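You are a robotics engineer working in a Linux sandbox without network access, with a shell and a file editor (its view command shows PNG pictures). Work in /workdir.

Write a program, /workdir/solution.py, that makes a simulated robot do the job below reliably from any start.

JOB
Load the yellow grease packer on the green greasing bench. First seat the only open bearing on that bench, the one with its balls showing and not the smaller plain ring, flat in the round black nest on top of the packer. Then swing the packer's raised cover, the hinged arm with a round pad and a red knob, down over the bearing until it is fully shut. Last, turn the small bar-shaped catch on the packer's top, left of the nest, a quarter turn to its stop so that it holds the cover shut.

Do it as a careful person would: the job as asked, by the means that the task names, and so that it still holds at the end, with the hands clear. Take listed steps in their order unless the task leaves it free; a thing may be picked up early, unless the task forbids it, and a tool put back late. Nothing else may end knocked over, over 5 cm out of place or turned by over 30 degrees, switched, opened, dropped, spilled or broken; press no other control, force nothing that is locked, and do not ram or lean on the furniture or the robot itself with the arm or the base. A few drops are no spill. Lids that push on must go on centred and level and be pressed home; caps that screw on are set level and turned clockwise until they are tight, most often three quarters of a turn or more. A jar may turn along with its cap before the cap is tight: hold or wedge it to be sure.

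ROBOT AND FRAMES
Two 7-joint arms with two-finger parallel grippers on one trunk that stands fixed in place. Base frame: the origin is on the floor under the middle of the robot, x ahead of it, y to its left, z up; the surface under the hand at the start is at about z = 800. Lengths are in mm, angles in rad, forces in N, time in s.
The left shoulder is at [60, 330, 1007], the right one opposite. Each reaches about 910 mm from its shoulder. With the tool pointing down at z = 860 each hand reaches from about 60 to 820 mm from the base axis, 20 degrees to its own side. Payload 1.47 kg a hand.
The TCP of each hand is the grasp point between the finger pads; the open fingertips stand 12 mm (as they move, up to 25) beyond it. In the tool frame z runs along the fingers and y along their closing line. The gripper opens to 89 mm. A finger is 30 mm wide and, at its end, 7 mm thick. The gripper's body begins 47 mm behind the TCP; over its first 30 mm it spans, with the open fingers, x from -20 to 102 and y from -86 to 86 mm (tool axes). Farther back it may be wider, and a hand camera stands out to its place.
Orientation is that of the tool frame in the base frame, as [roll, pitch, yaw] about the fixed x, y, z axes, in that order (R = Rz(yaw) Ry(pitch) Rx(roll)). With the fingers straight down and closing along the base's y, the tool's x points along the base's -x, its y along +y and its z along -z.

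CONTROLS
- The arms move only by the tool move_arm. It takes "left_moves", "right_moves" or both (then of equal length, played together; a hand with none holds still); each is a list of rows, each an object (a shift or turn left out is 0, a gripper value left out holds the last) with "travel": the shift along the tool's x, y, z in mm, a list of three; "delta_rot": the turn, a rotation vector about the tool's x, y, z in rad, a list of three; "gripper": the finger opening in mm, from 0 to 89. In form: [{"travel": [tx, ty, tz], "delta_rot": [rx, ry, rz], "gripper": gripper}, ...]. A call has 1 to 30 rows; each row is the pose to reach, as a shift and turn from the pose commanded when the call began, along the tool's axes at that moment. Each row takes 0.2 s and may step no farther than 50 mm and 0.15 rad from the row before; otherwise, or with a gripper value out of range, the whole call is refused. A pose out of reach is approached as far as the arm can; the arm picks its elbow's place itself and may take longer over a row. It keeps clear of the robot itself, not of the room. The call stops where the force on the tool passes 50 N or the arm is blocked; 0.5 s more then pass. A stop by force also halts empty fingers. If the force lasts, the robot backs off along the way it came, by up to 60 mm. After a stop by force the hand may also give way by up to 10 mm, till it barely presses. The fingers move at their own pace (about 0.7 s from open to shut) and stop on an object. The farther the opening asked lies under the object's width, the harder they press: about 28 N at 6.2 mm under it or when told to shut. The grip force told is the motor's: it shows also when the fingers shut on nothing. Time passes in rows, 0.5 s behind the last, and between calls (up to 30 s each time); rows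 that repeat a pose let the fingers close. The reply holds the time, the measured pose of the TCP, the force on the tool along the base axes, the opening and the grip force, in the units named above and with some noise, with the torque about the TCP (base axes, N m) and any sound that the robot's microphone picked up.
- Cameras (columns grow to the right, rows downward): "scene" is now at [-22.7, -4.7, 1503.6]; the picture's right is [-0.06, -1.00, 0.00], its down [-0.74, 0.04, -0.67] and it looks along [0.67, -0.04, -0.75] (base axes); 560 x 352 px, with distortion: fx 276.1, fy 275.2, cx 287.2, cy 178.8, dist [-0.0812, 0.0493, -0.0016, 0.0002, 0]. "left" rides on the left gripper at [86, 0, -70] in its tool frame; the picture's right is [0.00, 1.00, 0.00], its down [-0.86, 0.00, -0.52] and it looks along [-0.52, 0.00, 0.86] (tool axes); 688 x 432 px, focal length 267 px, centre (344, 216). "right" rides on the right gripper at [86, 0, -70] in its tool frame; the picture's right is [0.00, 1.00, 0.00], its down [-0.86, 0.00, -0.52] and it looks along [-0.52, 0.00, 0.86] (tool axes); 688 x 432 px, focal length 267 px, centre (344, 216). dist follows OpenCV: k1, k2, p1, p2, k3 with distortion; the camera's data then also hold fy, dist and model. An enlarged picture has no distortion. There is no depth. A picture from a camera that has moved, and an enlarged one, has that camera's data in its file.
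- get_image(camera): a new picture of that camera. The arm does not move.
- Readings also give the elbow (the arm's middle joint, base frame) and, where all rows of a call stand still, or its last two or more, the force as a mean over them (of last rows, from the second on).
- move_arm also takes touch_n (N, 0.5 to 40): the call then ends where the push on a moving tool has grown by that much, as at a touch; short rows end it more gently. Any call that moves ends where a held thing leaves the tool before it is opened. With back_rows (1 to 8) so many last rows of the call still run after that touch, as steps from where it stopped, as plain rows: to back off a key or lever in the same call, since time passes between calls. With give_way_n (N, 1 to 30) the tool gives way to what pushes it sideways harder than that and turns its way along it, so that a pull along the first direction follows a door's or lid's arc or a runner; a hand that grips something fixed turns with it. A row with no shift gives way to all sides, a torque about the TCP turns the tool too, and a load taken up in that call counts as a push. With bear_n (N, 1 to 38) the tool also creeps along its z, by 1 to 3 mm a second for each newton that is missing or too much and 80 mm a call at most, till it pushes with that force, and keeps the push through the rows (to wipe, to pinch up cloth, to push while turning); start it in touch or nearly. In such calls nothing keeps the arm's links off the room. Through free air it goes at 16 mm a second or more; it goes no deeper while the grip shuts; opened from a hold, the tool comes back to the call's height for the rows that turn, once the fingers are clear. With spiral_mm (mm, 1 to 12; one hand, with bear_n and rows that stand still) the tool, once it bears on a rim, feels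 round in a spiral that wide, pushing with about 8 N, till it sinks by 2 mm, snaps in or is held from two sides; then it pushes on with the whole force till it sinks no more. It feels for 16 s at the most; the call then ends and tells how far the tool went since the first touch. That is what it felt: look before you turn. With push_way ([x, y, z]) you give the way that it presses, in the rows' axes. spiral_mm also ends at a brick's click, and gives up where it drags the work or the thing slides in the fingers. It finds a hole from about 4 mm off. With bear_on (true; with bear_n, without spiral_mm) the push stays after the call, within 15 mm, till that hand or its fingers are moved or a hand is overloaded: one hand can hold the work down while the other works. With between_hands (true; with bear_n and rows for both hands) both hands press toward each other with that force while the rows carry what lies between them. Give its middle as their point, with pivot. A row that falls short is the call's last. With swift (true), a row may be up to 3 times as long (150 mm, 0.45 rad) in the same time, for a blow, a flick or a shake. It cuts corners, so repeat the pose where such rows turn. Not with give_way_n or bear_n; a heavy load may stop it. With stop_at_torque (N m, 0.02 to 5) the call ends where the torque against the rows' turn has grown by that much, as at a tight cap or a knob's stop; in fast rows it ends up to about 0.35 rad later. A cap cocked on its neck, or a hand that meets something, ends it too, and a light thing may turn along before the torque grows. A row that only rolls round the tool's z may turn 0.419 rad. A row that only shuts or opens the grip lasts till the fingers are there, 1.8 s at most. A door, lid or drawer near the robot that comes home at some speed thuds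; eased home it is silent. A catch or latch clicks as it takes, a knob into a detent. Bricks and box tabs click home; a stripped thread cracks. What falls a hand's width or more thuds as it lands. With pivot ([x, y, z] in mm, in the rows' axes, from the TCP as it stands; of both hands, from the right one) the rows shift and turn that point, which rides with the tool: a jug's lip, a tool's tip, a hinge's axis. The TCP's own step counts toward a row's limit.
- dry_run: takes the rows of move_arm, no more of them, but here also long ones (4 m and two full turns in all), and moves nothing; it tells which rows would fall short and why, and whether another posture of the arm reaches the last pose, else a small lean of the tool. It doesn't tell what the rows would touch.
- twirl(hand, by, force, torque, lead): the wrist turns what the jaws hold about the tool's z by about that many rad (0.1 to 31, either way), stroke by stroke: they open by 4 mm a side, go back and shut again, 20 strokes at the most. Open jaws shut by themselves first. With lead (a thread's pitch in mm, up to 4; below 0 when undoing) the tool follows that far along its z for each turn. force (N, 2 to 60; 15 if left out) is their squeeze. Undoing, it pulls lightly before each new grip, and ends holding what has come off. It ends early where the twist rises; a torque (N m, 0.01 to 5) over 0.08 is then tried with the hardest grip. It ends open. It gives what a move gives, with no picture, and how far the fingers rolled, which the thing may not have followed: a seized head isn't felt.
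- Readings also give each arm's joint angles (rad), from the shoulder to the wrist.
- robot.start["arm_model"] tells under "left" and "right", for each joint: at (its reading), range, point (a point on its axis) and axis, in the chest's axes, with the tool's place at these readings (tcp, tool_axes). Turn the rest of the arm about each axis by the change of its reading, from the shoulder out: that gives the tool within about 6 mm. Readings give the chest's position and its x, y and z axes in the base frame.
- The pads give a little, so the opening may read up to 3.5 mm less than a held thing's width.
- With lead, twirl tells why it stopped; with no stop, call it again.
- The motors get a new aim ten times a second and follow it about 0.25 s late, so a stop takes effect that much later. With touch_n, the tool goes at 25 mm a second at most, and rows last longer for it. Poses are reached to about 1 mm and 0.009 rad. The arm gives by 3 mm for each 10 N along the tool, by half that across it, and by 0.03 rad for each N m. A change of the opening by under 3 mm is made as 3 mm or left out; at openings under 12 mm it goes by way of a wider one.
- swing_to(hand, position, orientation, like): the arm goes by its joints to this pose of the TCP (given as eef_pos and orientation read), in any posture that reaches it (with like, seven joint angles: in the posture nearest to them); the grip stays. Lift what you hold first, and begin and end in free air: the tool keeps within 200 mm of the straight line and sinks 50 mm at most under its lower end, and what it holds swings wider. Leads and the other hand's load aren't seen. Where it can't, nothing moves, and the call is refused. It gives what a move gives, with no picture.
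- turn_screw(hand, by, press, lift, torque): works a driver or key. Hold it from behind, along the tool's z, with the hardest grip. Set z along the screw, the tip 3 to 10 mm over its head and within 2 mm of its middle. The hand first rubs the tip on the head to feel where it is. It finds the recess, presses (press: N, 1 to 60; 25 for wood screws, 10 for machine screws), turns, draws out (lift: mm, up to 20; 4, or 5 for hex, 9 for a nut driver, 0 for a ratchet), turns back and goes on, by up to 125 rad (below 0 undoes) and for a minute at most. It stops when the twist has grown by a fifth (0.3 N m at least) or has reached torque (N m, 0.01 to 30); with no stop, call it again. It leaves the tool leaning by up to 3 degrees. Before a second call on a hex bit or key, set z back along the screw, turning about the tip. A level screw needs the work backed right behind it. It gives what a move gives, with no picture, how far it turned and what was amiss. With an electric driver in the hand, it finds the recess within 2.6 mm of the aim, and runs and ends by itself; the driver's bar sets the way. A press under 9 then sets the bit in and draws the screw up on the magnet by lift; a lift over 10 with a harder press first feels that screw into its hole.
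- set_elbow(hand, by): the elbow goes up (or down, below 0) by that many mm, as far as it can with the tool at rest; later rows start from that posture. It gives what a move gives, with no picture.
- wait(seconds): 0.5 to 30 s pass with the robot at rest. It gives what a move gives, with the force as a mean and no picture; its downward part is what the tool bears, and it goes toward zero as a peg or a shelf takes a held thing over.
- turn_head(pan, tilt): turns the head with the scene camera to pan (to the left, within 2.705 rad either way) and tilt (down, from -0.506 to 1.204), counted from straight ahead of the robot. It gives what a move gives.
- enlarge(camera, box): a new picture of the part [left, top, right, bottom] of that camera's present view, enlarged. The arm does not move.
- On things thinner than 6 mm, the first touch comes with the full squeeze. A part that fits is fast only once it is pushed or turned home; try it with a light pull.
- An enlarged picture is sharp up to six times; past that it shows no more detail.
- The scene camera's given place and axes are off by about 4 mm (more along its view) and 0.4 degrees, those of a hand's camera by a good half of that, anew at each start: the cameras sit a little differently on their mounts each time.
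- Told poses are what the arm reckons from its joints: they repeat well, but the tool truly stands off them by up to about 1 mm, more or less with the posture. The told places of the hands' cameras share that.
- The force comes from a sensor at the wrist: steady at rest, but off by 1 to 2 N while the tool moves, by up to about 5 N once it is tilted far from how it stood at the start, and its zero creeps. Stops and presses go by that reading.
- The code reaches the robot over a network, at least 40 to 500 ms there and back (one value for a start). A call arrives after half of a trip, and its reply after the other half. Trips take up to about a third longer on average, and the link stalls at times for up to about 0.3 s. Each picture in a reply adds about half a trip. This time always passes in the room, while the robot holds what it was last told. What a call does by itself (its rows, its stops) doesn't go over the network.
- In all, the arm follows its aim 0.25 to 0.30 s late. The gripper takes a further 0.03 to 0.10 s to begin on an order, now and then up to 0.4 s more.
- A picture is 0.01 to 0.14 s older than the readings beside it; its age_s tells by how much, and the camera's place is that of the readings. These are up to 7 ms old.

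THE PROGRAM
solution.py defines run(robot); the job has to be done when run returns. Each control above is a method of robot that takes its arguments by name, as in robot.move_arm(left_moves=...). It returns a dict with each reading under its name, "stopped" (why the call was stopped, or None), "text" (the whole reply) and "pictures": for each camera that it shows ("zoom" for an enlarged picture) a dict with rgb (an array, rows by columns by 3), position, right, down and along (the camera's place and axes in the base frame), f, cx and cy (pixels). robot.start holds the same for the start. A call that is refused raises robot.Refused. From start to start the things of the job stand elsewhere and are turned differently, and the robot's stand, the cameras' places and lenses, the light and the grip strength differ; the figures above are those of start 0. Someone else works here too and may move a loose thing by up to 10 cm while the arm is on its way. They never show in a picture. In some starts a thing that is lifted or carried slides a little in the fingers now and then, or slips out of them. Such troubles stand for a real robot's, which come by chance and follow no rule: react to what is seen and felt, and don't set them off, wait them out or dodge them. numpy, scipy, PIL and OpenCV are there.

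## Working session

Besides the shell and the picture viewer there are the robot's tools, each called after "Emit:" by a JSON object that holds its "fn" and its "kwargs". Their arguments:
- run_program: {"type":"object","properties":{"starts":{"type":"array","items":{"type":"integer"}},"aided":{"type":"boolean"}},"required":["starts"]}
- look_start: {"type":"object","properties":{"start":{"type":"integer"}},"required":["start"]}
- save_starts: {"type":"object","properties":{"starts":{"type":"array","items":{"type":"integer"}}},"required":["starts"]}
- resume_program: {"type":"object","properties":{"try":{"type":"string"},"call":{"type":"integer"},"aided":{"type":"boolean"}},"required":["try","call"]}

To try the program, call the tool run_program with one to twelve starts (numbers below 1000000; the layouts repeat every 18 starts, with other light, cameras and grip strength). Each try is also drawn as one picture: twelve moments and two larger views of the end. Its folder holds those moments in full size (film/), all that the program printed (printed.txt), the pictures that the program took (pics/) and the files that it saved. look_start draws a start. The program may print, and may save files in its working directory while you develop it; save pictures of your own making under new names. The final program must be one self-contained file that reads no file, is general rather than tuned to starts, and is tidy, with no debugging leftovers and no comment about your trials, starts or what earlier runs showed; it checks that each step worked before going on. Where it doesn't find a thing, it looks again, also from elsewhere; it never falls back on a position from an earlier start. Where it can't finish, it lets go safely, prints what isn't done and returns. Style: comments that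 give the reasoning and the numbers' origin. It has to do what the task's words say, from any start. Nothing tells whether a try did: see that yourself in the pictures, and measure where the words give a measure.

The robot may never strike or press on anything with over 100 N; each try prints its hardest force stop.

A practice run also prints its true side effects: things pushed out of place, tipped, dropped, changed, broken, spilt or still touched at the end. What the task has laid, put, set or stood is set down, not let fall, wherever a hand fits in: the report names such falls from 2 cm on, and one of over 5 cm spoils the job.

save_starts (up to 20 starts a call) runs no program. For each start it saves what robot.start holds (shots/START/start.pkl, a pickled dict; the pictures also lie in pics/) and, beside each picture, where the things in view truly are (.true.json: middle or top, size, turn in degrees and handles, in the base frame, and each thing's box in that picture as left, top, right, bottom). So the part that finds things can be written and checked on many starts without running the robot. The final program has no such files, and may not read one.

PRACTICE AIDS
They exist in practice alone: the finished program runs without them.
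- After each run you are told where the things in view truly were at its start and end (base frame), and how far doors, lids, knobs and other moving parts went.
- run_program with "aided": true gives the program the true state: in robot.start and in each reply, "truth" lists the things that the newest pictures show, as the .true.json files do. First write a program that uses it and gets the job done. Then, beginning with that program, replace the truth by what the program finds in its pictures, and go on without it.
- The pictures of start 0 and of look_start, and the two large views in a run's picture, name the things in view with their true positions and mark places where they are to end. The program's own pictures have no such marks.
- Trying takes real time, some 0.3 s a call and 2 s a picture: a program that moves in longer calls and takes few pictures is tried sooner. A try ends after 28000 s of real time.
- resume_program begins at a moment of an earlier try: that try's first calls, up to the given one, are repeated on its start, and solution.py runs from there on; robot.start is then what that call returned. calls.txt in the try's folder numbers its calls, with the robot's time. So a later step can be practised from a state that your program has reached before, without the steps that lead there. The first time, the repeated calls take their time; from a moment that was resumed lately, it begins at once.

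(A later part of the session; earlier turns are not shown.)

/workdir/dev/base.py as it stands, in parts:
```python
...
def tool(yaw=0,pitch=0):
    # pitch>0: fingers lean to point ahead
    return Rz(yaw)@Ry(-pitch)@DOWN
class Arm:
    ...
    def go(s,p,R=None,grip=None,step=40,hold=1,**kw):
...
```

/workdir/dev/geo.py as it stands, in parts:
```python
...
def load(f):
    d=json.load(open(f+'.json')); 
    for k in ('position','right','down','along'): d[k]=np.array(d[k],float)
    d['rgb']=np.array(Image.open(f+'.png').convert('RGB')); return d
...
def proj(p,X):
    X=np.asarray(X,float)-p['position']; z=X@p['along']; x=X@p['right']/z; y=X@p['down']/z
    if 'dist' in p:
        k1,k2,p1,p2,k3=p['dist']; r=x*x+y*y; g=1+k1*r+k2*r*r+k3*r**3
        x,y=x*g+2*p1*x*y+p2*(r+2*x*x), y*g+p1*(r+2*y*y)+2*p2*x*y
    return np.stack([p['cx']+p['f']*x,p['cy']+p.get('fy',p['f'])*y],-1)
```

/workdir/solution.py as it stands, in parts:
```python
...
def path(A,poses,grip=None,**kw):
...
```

View /workdir/pics/m1.png

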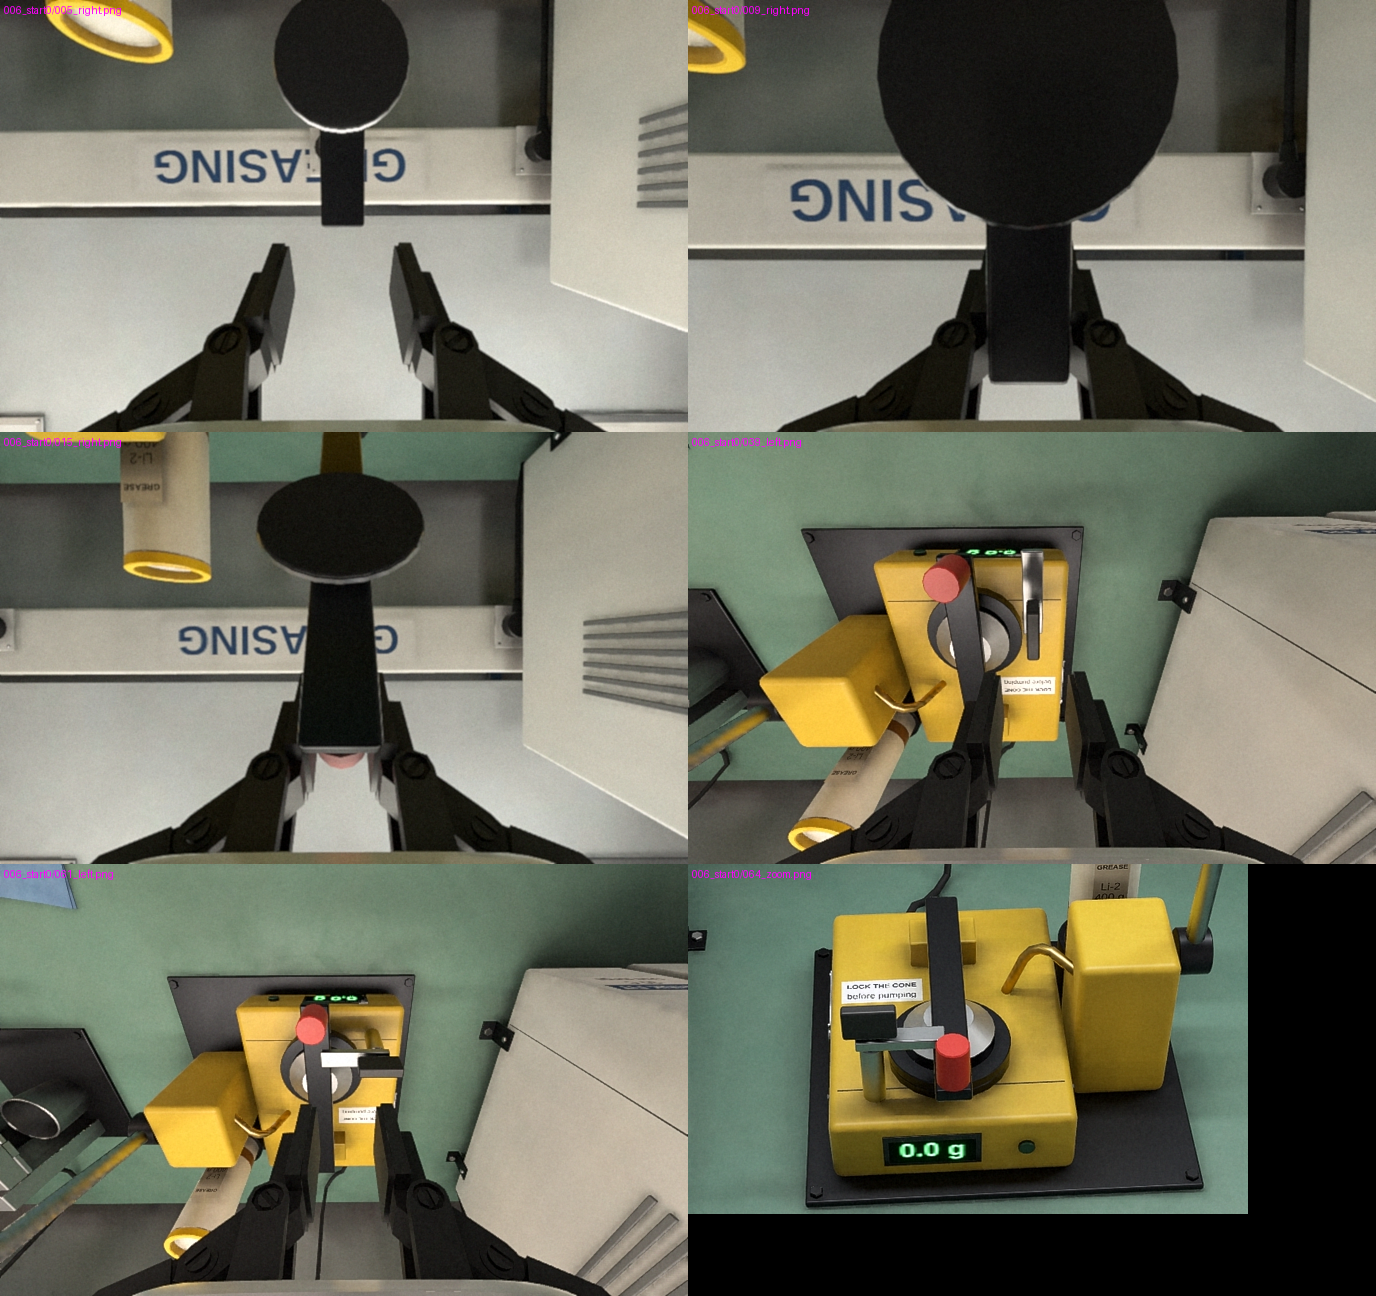

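```bash
cd /workdir; python3 -c "
import pickle, json, numpy as np
for i in range(18):
    T={}
    for c in ('scene','left','right'):
        for t in json.load(open(f'shots/{i}/pics/000_{c}.true.json'))['things']:
            T.setdefault(t['name']+('*' if 'moves' in t else ''),t)
    N=np.array(T['grease packer nest']['top'])
    s=pickle.load(open(f'shots/{i}/start.pkl','rb'))
    print(i,[ (np.array(T[k]['pivot'])-N).tolist() for k in ('shrink freezer door*','shrink freezer power switch*','grease pump lever*') if k in T], (np.array(T['open bearing']['centre'])-N)[:2], s['left_joint angles'][6], s['right_joint angles'][6],s['head pan, tilt'], s['chest position'], round(s['pictures']['left']['f'],1),round(s['pictures']['right']['f'],1))
"
cat dev/base.py > solution.py; cat >> solution.py <<'EOF'
def run(robot):
    L=Arm(robot,'left'); R=Arm(robot,'right')
    L.go([250,330,1250],tool())
    R.go([500,-60,1100],tool(-0.3))
    R.go([615,-25,1000],tool(-0.3),grip=62)
    R.go([615,-25,920],tool(-0.3))
    def step(d,n=1,hold=0,**kw):
        d=R.R.T@np.array(d,float)
        r=robot.move_arm(right_moves=[dict(travel=list(map(float,d*min(k+1,n)/n))) for k in range(n+hold)],**kw)
        print('step',R.R@d,r['right_eef_pos'],r['right_orientation'],r['right_joint angles'])
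    for k in range(3): step([0,0,0])
    for k in range(8): step([0.2,0,0])
    for k in range(8): step([-0.2,0,0])
    for k in range(8): step([0,0.2,0])
    for k in range(8): step([0,-0.2,0])
    for k in range(6): step([0,0,-2])
    step([0,0,12])
    step([0,0,-12],n=12)
    step([0,0,12],n=12)
    step([0,0,-12],n=12,touch_n=3)
    step([0,0,0],hold=5)
EOF
```

```text
0 [[-97.0, 655.0, -68.0], [-93.0, 265.0, 132.0], [45.0, -175.0, 42.0]] [-345.   23.] -2.496 -2.396 [-0.059, 0.841] [-0.2, -0.2, 1007.0] 266.6 266.6
1 [[-97.0, 655.0, -68.0], [-93.0, 265.0, 132.0], [45.0, -175.0, 42.0]] [-333.  -20.] -2.487 -2.41 [0.22, 0.819] [0.0, -0.0, 1007.0] 266.6 266.6
2 [[-97.0, 655.0, -68.0], [-93.0, 265.0, 132.0], [45.0, -175.0, 42.0]] [-119.   -7.] -2.51 -2.503 [0.091, 0.782] [0.0, 0.2, 1007.0] 266.6 266.6
3 [[-97.0, 655.0, -68.0], [-93.0, 265.0, 132.0], [45.0, -175.0, 42.0]] [-314.   66.] -2.498 -2.407 [-0.405, 0.89] [-0.0, 0.1, 1007.0] 266.6 266.6
4 [[-93.0, 265.0, 132.0], [45.0, -175.0, 42.0]] [-290. -135.] -2.412 -2.44 [-0.045, 0.845] [-0.1, 0.1, 1006.8] 266.6 266.6
5 [[-93.0, 265.0, 132.0], [45.0, -175.0, 42.0]] [-164.  402.] -2.405 -2.351 [0.311, 0.742] [0.1, -0.1, 1006.9] 266.6 266.6
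6 [[-97.0, 655.0, -68.0], [-93.0, 265.0, 132.0], [45.0, -175.0, 42.0]] [-137.  253.] -2.52 -2.512 [0.065, 0.831] [0.2, 0.1, 1007.3] 266.6 266.6
7 [[-93.0, 265.0, 132.0], [45.0, -175.0, 42.0]] [ 45. 168.] -2.395 -2.416 [-0.014, 0.642] [0.0, -0.1, 1006.9] 266.6 266.6
8 [[-97.0, 655.0, -68.0], [-93.0, 265.0, 132.0], [45.0, -175.0, 42.0]] [-237.    4.] -2.499 -2.464 [0.248, 0.693] [0.2, -0.0, 1006.9] 266.6 266.6
9 [[-93.0, 265.0, 132.0], [45.0, -175.0, 42.0]] [-252. -104.] -2.505 -2.548 [0.094, 0.719] [0.2, 0.1, 1006.9] 266.6 266.6
10 [[-93.0, 265.0, 132.0], [45.0, -175.0, 42.0]] [-318. -153.] -2.381 -2.431 [-0.349, 0.824] [-0.0, -0.1, 1007.1] 266.6 266.6
11 [[-93.0, 265.0, 132.0], [45.0, -175.0, 42.0]] [-169.   -7.] -2.51 -2.409 [-0.03, 0.778] [-0.0, 0.1, 1006.9] 266.6 266.6
12 [[-97.0, 655.0, -68.0], [-93.0, 265.0, 132.0], [45.0, -175.0, 42.0]] [-167.  130.] -2.524 -2.419 [0.227, 0.686] [-0.2, -0.0, 1006.9] 266.6 266.6
13 [[-93.0, 265.0, 132.0]] [-302.    1.] -2.391 -2.388 [0.049, 0.833] [-0.2, -0.1, 1007.0] 266.6 266.6
14 [[-93.0, 265.0, 132.0], [45.0, -175.0, 42.0]] [-269. -137.] -2.426 -2.403 [-0.365, 0.845] [-0.0, 0.0, 1006.8] 266.6 266.6
15 [[-93.0, 265.0, 132.0], [45.0, -175.0, 42.0]] [-140.   25.] -2.424 -2.477 [-0.325, 0.819] [0.1, -0.0, 1006.9] 266.6 266.6
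16 [[-97.0, 655.0, -68.0], [-93.0, 265.0, 132.0], [45.0, -175.0, 42.0]] [-156.  219.] -2.393 -2.363 [0.262, 0.742] [-0.1, 0.1, 1007.0] 266.6 266.6
17 [[-93.0, 265.0, 132.0], [45.0, -175.0, 42.0]] [-147.   29.] -2.419 -2.389 [0.192, 0.702] [0.2, -0.2, 1007.1] 266.6 266.6
```

Emit:
{"fn": "run_program", "kwargs": {"starts": [0], "aided": true}}

```text
start 0: the program ran to its end; ended at 57 s after 50 calls; force stops 0; side effects: none; picture: runs/007_start0/film.png
truly, at the start (base frame, mm): open bearing middle [270.0, -2.0, 808.0], turned 67.0 degrees; grease packer nest top [615.0, -25.0, 868.0], turned -90.0 degrees; grease packer clamp middle [741.0, -25.0, 1009.0], turned to 95.0 degrees (shut 0.0, open 95.0); grease packer catch middle [571.0, 28.0, 922.0], turned to 90.0 degrees (shut 0.0, open 90.0); shrink freezer power switch middle [510.0, 240.0, 1000.0], turned to 90.0 degrees (shut 0.0, open 90.0); inner ring middle [370.0, 0.0, 808.0], turned 78.0 degrees; inner ring middle [270.0, -2.0, 808.0], turned to -0.0 degrees (shut 0.0, open 360.0); shrink freezer door middle [528.0, 460.0, 990.0], turned to 0.0 degrees (shut 0.0, open 115.0); grease pump lever middle [640.0, -200.0, 1024.0], turned to -0.0 degrees (shut 0.0, open 50.0)
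truly, at the end (base frame, mm): open bearing middle [270.0, -2.0, 808.0], turned 67.0 degrees; grease packer nest top [615.0, -25.0, 868.0], turned -90.0 degrees; grease packer clamp middle [741.0, -25.0, 1009.0], turned to 95.0 degrees (shut 0.0, open 95.0); grease packer catch middle [571.0, 28.0, 922.0], turned to 90.0 degrees (shut 0.0, open 90.0); grease cartridge middle [751.0, -150.0, 895.0], turned -90.0 degrees; grease pump lever middle [640.0, -200.0, 1024.0], turned to -0.0 degrees (shut 0.0, open 50.0); inner ring middle [370.0, 0.0, 808.0], turned 78.0 degrees; shrink freezer power switch middle [510.0, 240.0, 1000.0], turned to 90.0 degrees (shut 0.0, open 90.0); inner ring middle [270.0, -2.0, 808.0], turned to -0.0 degrees (shut 0.0, open 360.0); ball dispenser plunger middle [629.0, -400.0, 918.0], slid to -0.0 (shut 0.0, open 23.0); steel ball middle [670.0, -400.0, 931.0], turned 90.0 degrees; steel ball middle [670.0, -400.0, 945.0], turned 90.0 degrees; steel ball middle [670.0, -400.0, 959.0], turned 90.0 degrees; steel ball cup middle [688.0, -392.0, 834.0], turned 90.0 degrees; steel ball middle [670.0, -400.0, 972.0], turned 90.0 degrees; steel ball middle [670.0, -400.0, 986.0], turned 90.0 degrees
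truly, parts that move: grease packer clamp turns from 0 (shut) to 95 (open) degrees: 95 at the start, 95 to 95 on the way, 95 at the end; grease packer catch turns from 0 (shut) to 90 (open) degrees: 90 at the start, 90 to 90 on the way, 90 at the end; shrink freezer power switch turns from 0 (shut) to 90 (open) degrees: 90 at the start, 90 to 90 on the way, 90 at the end; inner ring turns from 0 (shut) to 360 (open) degrees: -0 at the start, -0 to -0 on the way, -0 at the end; shrink freezer door turns from 0 (shut) to 115 (open) degrees: 0 at the start, 0 to 0 on the way, 0 at the end; grease pump lever turns from 0 (shut) to 50 (open) degrees: -0 at the start, -0 to -0 on the way, -0 at the end; ball dispenser plunger slides from 0 (shut) to 23 (open) mm: -0 at the start, -0 to -0 on the way, -0 at the end
 [0.686, 0.623, -0.26, 1.325, 0.162, 1.215, -2.424]
step [-1.06723279e-18 -2.00000000e-01 -3.53189014e-20] [615.3, -22.9, 921.1] [3.14, 0.0, 2.84] [0.686, 0.623, -0.26, 1.325, 0.162, 1.215, -2.424]
step [-1.06723279e-18 -2.00000000e-01 -3.53189014e-20] [615.4, -24.1, 921.2] [3.14, 0.0, 2.84] [0.684, 0.62, -0.26, 1.328, 0.162, 1.213, -2.426]
step [-1.06723279e-18 -2.00000000e-01 -3.53189014e-20] [615.3, -24.0, 921.2] [3.14, 0.0, 2.84] [0.684, 0.621, -0.26, 1.328, 0.162, 1.213, -2.426]
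step [-1.06723279e-18 -2.00000000e-01 -3.53189014e-20] [615.3, -24.0, 921.2] [3.14, 0.0, 2.84] [0.684, 0.621, -0.26, 1.328, 0.162, 1.213, -2.426]
step [-1.06723279e-18 -2.00000000e-01 -3.53189014e-20] [615.3, -24.0, 921.2] [3.14, 0.0, 2.84] [0.684, 0.621, -0.26, 1.328, 0.162, 1.213, -2.426]
step [-1.06723279e-18 -2.00000000e-01 -3.53189014e-20] [615.3, -24.0, 921.2] [3.14, 0.0, 2.84] [0.684, 0.621, -0.26, 1.328, 0.162, 1.213, -2.426]
step [-1.50026367e-19 -3.53187951e-19 -2.00000000e+00] [615.0, -25.0, 919.2] [3.14, 0.0, 2.84] [0.684, 0.62, -0.26, 1.335, 0.162, 1.208, -2.428]
step [-1.50026367e-19 -3.53187951e-19 -2.00000000e+00] [616.2, -25.2, 916.8] [3.14, 0.0, 2.84] [0.682, 0.625, -0.258, 1.333, 0.162, 1.204, -2.428]
step [-1.50026367e-19 -3.53187951e-19 -2.00000000e+00] [615.2, -24.9, 914.7] [3.14, 0.0, 2.84] [0.684, 0.623, -0.258, 1.342, 0.162, 1.196, -2.428]
step [-1.50026367e-19 -3.53187951e-19 -2.00000000e+00] [615.4, -25.0, 912.9] [3.14, 0.0, 2.84] [0.682, 0.625, -0.257, 1.344, 0.162, 1.192, -2.428]
step [-1.50026367e-19 -3.53187951e-19 -2.00000000e+00] [615.6, -24.7, 911.2] [3.14, 0.0, 2.84] [0.682, 0.627, -0.257, 1.347, 0.162, 1.189, -2.428]
step [-1.50026367e-19 -3.53187951e-19 -2.00000000e+00] [615.7, -24.6, 909.0] [3.14, 0.0, 2.84] [0.682, 0.628, -0.255, 1.349, 0.164, 1.183, -2.428]
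step [ 6.70793567e-19 -5.54777599e-19  1.20000000e+01] [615.3, -25.2, 921.0] [3.14, 0.0, 2.84] [0.679, 0.618, -0.255, 1.33, 0.159, 1.211, -2.424]
step [-6.70793567e-19  5.54777599e-19 -1.20000000e+01] [615.8, -24.9, 909.1] [3.14, 0.0, 2.84] [0.677, 0.628, -0.25, 1.349, 0.159, 1.183, -2.426]
step [ 6.70793567e-19 -5.54777599e-19  1.20000000e+01] [615.4, -24.9, 921.9] [3.14, 0.0, 2.84] [0.675, 0.618, -0.248, 1.33, 0.154, 1.211, -2.423]
step [-6.70793567e-19  5.54777599e-19 -1.20000000e+01] [615.5, -25.2, 909.6] [3.14, 0.0, 2.84] [0.674, 0.627, -0.243, 1.349, 0.155, 1.183, -2.424]
step [0. 0. 0.] [615.6, -25.2, 909.8] [3.14, 0.0, 2.84] [0.674, 0.627, -0.243, 1.349, 0.155, 1.183, -2.424]
```

```bash
cd /workdir; d=$(ls -d runs/* | tail -1); sed -E 's/step \[[^]]*\]//' $d/printed.txt | cut -c1-130
```

```text
left go [ 250.  330. 1250.] -> [249.5, 330.0, 1249.6] [-3.136, 0.002, -3.142] F [-0.3, -0.1, -0.2] w 88.8 None t 2.3
right go [ 500.  -60. 1100.] -> [500.0, -59.8, 1099.3] [3.142, 0.0, 2.841] F [0.1, -0.1, 0.0] w 88.8 None t 4.8
right go [ 615.  -25. 1000.] -> [614.2, -24.9, 999.5] [-3.141, -0.002, 2.84] F [0.2, -0.4, -0.2] w 62.2 None t 6.5
right go [615. -25. 920.] -> [615.0, -25.2, 920.7] [3.14, -0.002, 2.84] F [0.0, -0.1, 0.0] w 62.2 None t 7.8
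 [615.2, -25.1, 921.2] [3.14, 0.0, 2.84] [0.686, 0.618, -0.262, 1.332, 0.162, 1.211, -2.428]
 [615.1, -25.1, 921.1] [3.14, 0.0, 2.84] [0.686, 0.618, -0.262, 1.332, 0.162, 1.211, -2.428]
 [615.1, -25.1, 921.1] [3.14, 0.0, 2.84] [0.686, 0.618, -0.262, 1.332, 0.162, 1.211, -2.428]
 [616.2, -25.0, 921.2] [3.14, 0.0, 2.84] [0.682, 0.623, -0.262, 1.325, 0.164, 1.215, -2.429]
 [616.1, -25.0, 921.2] [3.14, 0.0, 2.84] [0.684, 0.621, -0.262, 1.325, 0.164, 1.215, -2.428]
 [616.1, -24.9, 921.2] [3.14, 0.0, 2.84] [0.684, 0.621, -0.262, 1.325, 0.164, 1.215, -2.428]
 [616.1, -25.0, 921.2] [3.14, 0.0, 2.84] [0.684, 0.621, -0.262, 1.325, 0.164, 1.215, -2.428]
 [617.2, -24.3, 920.8] [3.14, 0.0, 2.84] [0.682, 0.628, -0.26, 1.316, 0.164, 1.218, -2.428]
 [617.2, -24.2, 921.1] [3.14, 0.0, 2.84] [0.682, 0.628, -0.262, 1.316, 0.164, 1.218, -2.428]
 [617.2, -24.2, 921.1] [3.14, 0.0, 2.84] [0.682, 0.628, -0.262, 1.316, 0.164, 1.218, -2.428]
 [617.2, -24.2, 921.1] [3.14, 0.0, 2.84] [0.682, 0.628, -0.262, 1.316, 0.164, 1.218, -2.428]
 [617.2, -24.2, 921.1] [3.14, 0.0, 2.84] [0.682, 0.628, -0.262, 1.316, 0.164, 1.218, -2.428]
 [617.2, -24.2, 921.1] [3.14, 0.0, 2.84] [0.682, 0.628, -0.262, 1.316, 0.164, 1.218, -2.428]
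 [617.2, -24.2, 921.1] [3.14, 0.0, 2.84] [0.682, 0.628, -0.262, 1.316, 0.164, 1.218, -2.428]
 [616.2, -24.0, 921.4] [3.14, 0.0, 2.84] [0.684, 0.623, -0.26, 1.321, 0.164, 1.215, -2.428]
 [616.2, -24.1, 921.2] [3.14, 0.0, 2.84] [0.684, 0.625, -0.26, 1.321, 0.164, 1.215, -2.428]
 [616.2, -24.1, 921.2] [3.14, 0.0, 2.84] [0.684, 0.625, -0.26, 1.321, 0.164, 1.215, -2.428]
 [616.2, -24.1, 921.2] [3.14, 0.0, 2.84] [0.684, 0.625, -0.26, 1.321, 0.164, 1.215, -2.428]
 [616.2, -24.1, 921.2] [3.14, 0.0, 2.84] [0.684, 0.625, -0.26, 1.321, 0.164, 1.215, -2.428]
 [616.2, -24.1, 921.2] [3.14, 0.0, 2.84] [0.684, 0.625, -0.26, 1.321, 0.164, 1.215, -2.428]
 [615.0, -23.9, 921.3] [3.14, 0.0, 2.84] [0.686, 0.62, -0.26, 1.328, 0.162, 1.213, -2.426]
 [615.1, -24.0, 921.2] [3.14, 0.0, 2.84] [0.686, 0.621, -0.26, 1.328, 0.162, 1.213, -2.426]
 [615.1, -24.0, 921.2] [3.14, 0.0, 2.84] [0.686, 0.621, -0.26, 1.328, 0.162, 1.213, -2.426]
 [615.1, -24.0, 921.2] [3.14, 0.0, 2.84] [0.686, 0.621, -0.26, 1.328, 0.162, 1.213, -2.426]
 [615.2, -22.8, 921.1] [3.14, 0.0, 2.84] [0.686, 0.623, -0.26, 1.323, 0.162, 1.215, -2.424]
 [615.3, -22.9, 921.1] [3.14, 0.0, 2.84] [0.686, 0.623, -0.26, 1.325, 0.162, 1.215, -2.424]
 [615.3, -22.9, 921.1] [3.14, 0.0, 2.84] [0.686, 0.623, -0.26, 1.325, 0.162, 1.215, -2.424]
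 [615.3, -22.9, 921.1] [3.14, 0.0, 2.84] [0.686, 0.623, -0.26, 1.325, 0.162, 1.215, -2.424]
 [615.3, -22.9, 921.1] [3.14, 0.0, 2.84] [0.686, 0.623, -0.26, 1.325, 0.162, 1.215, -2.424]
 [615.3, -22.9, 921.1] [3.14, 0.0, 2.84] [0.686, 0.623, -0.26, 1.325, 0.162, 1.215, -2.424]
 [615.4, -24.1, 921.2] [3.14, 0.0, 2.84] [0.684, 0.62, -0.26, 1.328, 0.162, 1.213, -2.426]
 [615.3, -24.0, 921.2] [3.14, 0.0, 2.84] [0.684, 0.621, -0.26, 1.328, 0.162, 1.213, -2.426]
 [615.3, -24.0, 921.2] [3.14, 0.0, 2.84] [0.684, 0.621, -0.26, 1.328, 0.162, 1.213, -2.426]
 [615.3, -24.0, 921.2] [3.14, 0.0, 2.84] [0.684, 0.621, -0.26, 1.328, 0.162, 1.213, -2.426]
 [615.3, -24.0, 921.2] [3.14, 0.0, 2.84] [0.684, 0.621, -0.26, 1.328, 0.162, 1.213, -2.426]
 [615.0, -25.0, 919.2] [3.14, 0.0, 2.84] [0.684, 0.62, -0.26, 1.335, 0.162, 1.208, -2.428]
 [616.2, -25.2, 916.8] [3.14, 0.0, 2.84] [0.682, 0.625, -0.258, 1.333, 0.162, 1.204, -2.428]
 [615.2, -24.9, 914.7] [3.14, 0.0, 2.84] [0.684, 0.623, -0.258, 1.342, 0.162, 1.196, -2.428]
 [615.4, -25.0, 912.9] [3.14, 0.0, 2.84] [0.682, 0.625, -0.257, 1.344, 0.162, 1.192, -2.428]
 [615.6, -24.7, 911.2] [3.14, 0.0, 2.84] [0.682, 0.627, -0.257, 1.347, 0.162, 1.189, -2.428]
 [615.7, -24.6, 909.0] [3.14, 0.0, 2.84] [0.682, 0.628, -0.255, 1.349, 0.164, 1.183, -2.428]
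 [615.3, -25.2, 921.0] [3.14, 0.0, 2.84] [0.679, 0.618, -0.255, 1.33, 0.159, 1.211, -2.424]
 [615.8, -24.9, 909.1] [3.14, 0.0, 2.84] [0.677, 0.628, -0.25, 1.349, 0.159, 1.183, -2.426]
 [615.4, -24.9, 921.9] [3.14, 0.0, 2.84] [0.675, 0.618, -0.248, 1.33, 0.154, 1.211, -2.423]
 [615.5, -25.2, 909.6] [3.14, 0.0, 2.84] [0.674, 0.627, -0.243, 1.349, 0.155, 1.183, -2.424]
 [615.6, -25.2, 909.8] [3.14, 0.0, 2.84] [0.674, 0.627, -0.243, 1.349, 0.155, 1.183, -2.424]
```

```bash
cd /workdir; cat > dev/model.py <<'EOF'
import numpy as np
from scipy.spatial.transform import Rotation
BENCH=800.
FIXTURES = {
    "plate": (-86, 186, -176, 106, 5),
    "body": (-64, 161, -84, 81, 60),
    "nest": (-43, 43, -43, 43, 76),
    "catch": (-83, -17, 45, 61, 144),
    "pipe": (45, 85, -90, -38, 125),
    "pump": (10, 95, -160, -88, 142),
    "cartridge": (105, 170, -158, -92, 175),
    "lever": (-15, 65, -192, -158, 345),
    "cover": (105, 182, -32, 32, 296),
    "freezer": (-88, 280, 223, 680, 365),
    "bracket": (-32, -5, 193, 225, 30),
    "bracket2": (200, 230, 193, 225, 30),
    "switch": (-120, -88, 243, 287, 222),
    "handle": (-143, -88, 333, 357, 268),
    "dispenser": (-20, 130, -450, -300, 290),
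    "balance": (-110, 280, -800, -500, 340),
}
def orient(yaw,pitch):
    return Rotation.from_euler('yz',[-pitch,yaw]).as_matrix()@np.diag([-1.,1,-1])
def rodr(a,t):
    K=np.array([[0,-a[2],a[1]],[a[2],0,-a[0]],[-a[1],a[0],0]])
    return np.eye(3)+np.sin(t)*K+(1-np.cos(t))*K@K
class Kin:
    def __init__(s,start,side):
        m=start['arm_model'][side]; c=np.array(start['chest position'])
        s.q0=np.array(m['at']); s.lim=np.array(m['range']); s.pt=np.array(m['point'])+c; s.ax=np.array(m['axis'])
        s.ax/=np.linalg.norm(s.ax,axis=1)[:,None]
        s.tcp=np.array(m['tcp'])+c; s.R0=np.array(m['tool_axes']).T
    def fk(s,q):
        R=np.eye(3); t=np.zeros(3); P=[]; A=[]
        for p,a,d in zip(s.pt,s.ax,q-s.q0):
            P.append(R@p+t); A.append(R@a)
            r=rodr(a,d); t=t+R@(p-r@p); R=R@r
        return R@s.tcp+t,R@s.R0,np.array(P),np.array(A)
    def ik(s,q,p,R,it=12):
        q=q.copy()
        for _ in range(it):
            tp,tR,P,A=s.fk(q)
            e=np.r_[(p-tp)/300,Rotation.from_matrix(R@tR.T).as_rotvec()]
            if np.abs(e).max()<2e-3: return q
            J=np.vstack([np.cross(A,tp-P).T/300,A.T])
            q+=J.T@np.linalg.solve(J@J.T+1e-3*np.eye(6),e)
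        return None
    def balls(s,q):
        _,_,P,A=s.fk(q); el,w,f=P[3],P[4],P[6]
        top=f+(w-f)@A[6]*A[6]
        B=[(*(el+(w-el)*k),60) for k in np.linspace(0,0.8,7)]
        B+=[(*(w+k*A[5]),45) for k in (-45,0,45)]+[(*(w+0.3*(el-w)+k*A[5]),45) for k in (-45,45)]+[(*top,46),(*((top+w)/2),46)]
        return np.array(B)
def hand_balls(w):
    tip=np.interp(w,[0,22,40,58,68,76,89],[25,25.3,24.5,22,19.6,17.1,12.6])
    B=[]
    for s in (-1,1):
        B+=[(x,s*(w/2+3.5),tip-3.5,3.5) for x in (-11.5,0,11.5)]
        B+=[(x,s*(w/2+7),tip-d,7) for x in (-9,9) for d in (16,27,38)]
        B+=[(0,s*(w/2+y),tip-d,10) for y,d in ((13,49),(24,62),(35,75))]+[(0,s*(w/4+43),-70,12)]
        B+=[(x,s*36,z,18) for x in (-16,16) for z in (-63,-85)]+[(0,s*18,z,39) for z in (-90,-115,-135)]
    B+=[(-46,0,z,21) for z in (-90,-106)]+[(0,0,z,42) for z in (-165,-195,-220)]+[(0,-48,-165,12)]
    B+=[(91,0,-79,21),(68,0,-97,10),(50,0,-110,10)]
    return np.array(B,float)
EOF
cat > /tmp/a.py <<'EOF'
import sys,pickle; sys.path.insert(0,'dev')
from geo import *; from model import *
import itertools
def boxes(p,N,s=1):
    im=cv2.resize(p['rgb'],None,fx=s,fy=s)
    for n,(x0,x1,y0,y1,h) in FIXTURES.items():
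        C=np.array([[N[0]+x,N[1]+y,800+z] for x in (x0,x1) for y in (y0,y1) for z in (0,h)])
        for i,j in itertools.combinations(range(8),2):
            if bin(i^j).count('1')==1:
                L=np.linspace(C[i],C[j],20); L=L[(L-p['position'])@p['along']>60]
                if len(L)>1: cv2.polylines(im,[(proj(p,L)*s).clip(-3000,3000).astype(np.int32)],False,(255,0,255),1)
    return im
ims=[boxes(load('runs/003_start7/pics/'+n),(615,-25)) for n in ('003_right','015_right','027_right')]
ims.append(cv2.resize(boxes(load('runs/002_start0/pics/019_zoom'),(615,-25)),(688,432)))
st=pickle.load(open('shots/0/start.pkl','rb')); K=Kin(st,'right')
for n,q,w in (('008_scene',[0.824, -0.482, -0.37, 2.37, -0.178, 1.229, -2.59],89),('014_scene',[1.459, -0.74, -0.838, 2.342, -0.534, 1.377, -3.058],70)):
    p=load('runs/005_start0/pics/'+n); im=cv2.resize(boxes(p,(615,-25)),None,fx=2,fy=2); q=np.array(q)
    tp,R,_,_=K.fk(q); print(tp)
    H=hand_balls(w); B=np.vstack([K.balls(q),np.c_[tp+H[:,:3]@R.T,H[:,3]]])
    for b in B:
        uv=proj(p,b[:3])*2; r=2*p['f']*b[3]/((b[:3]-p['position'])@p['along']); cv2.circle(im,tuple(uv.astype(int).tolist()),int(r),(255,255,0),1)
    ims.append(im[100:532,430:1118])
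Image.fromarray(np.vstack([np.hstack(ims[2*i:2*i+2]) for i in range(3)])).save('pics/m1.png')
EOF
python3 /tmp/a.py
```

```text
[ 379.41685739 -199.37775553 1000.1698614 ]
[ 378.99693725 -200.79749568 1000.23101676]
```

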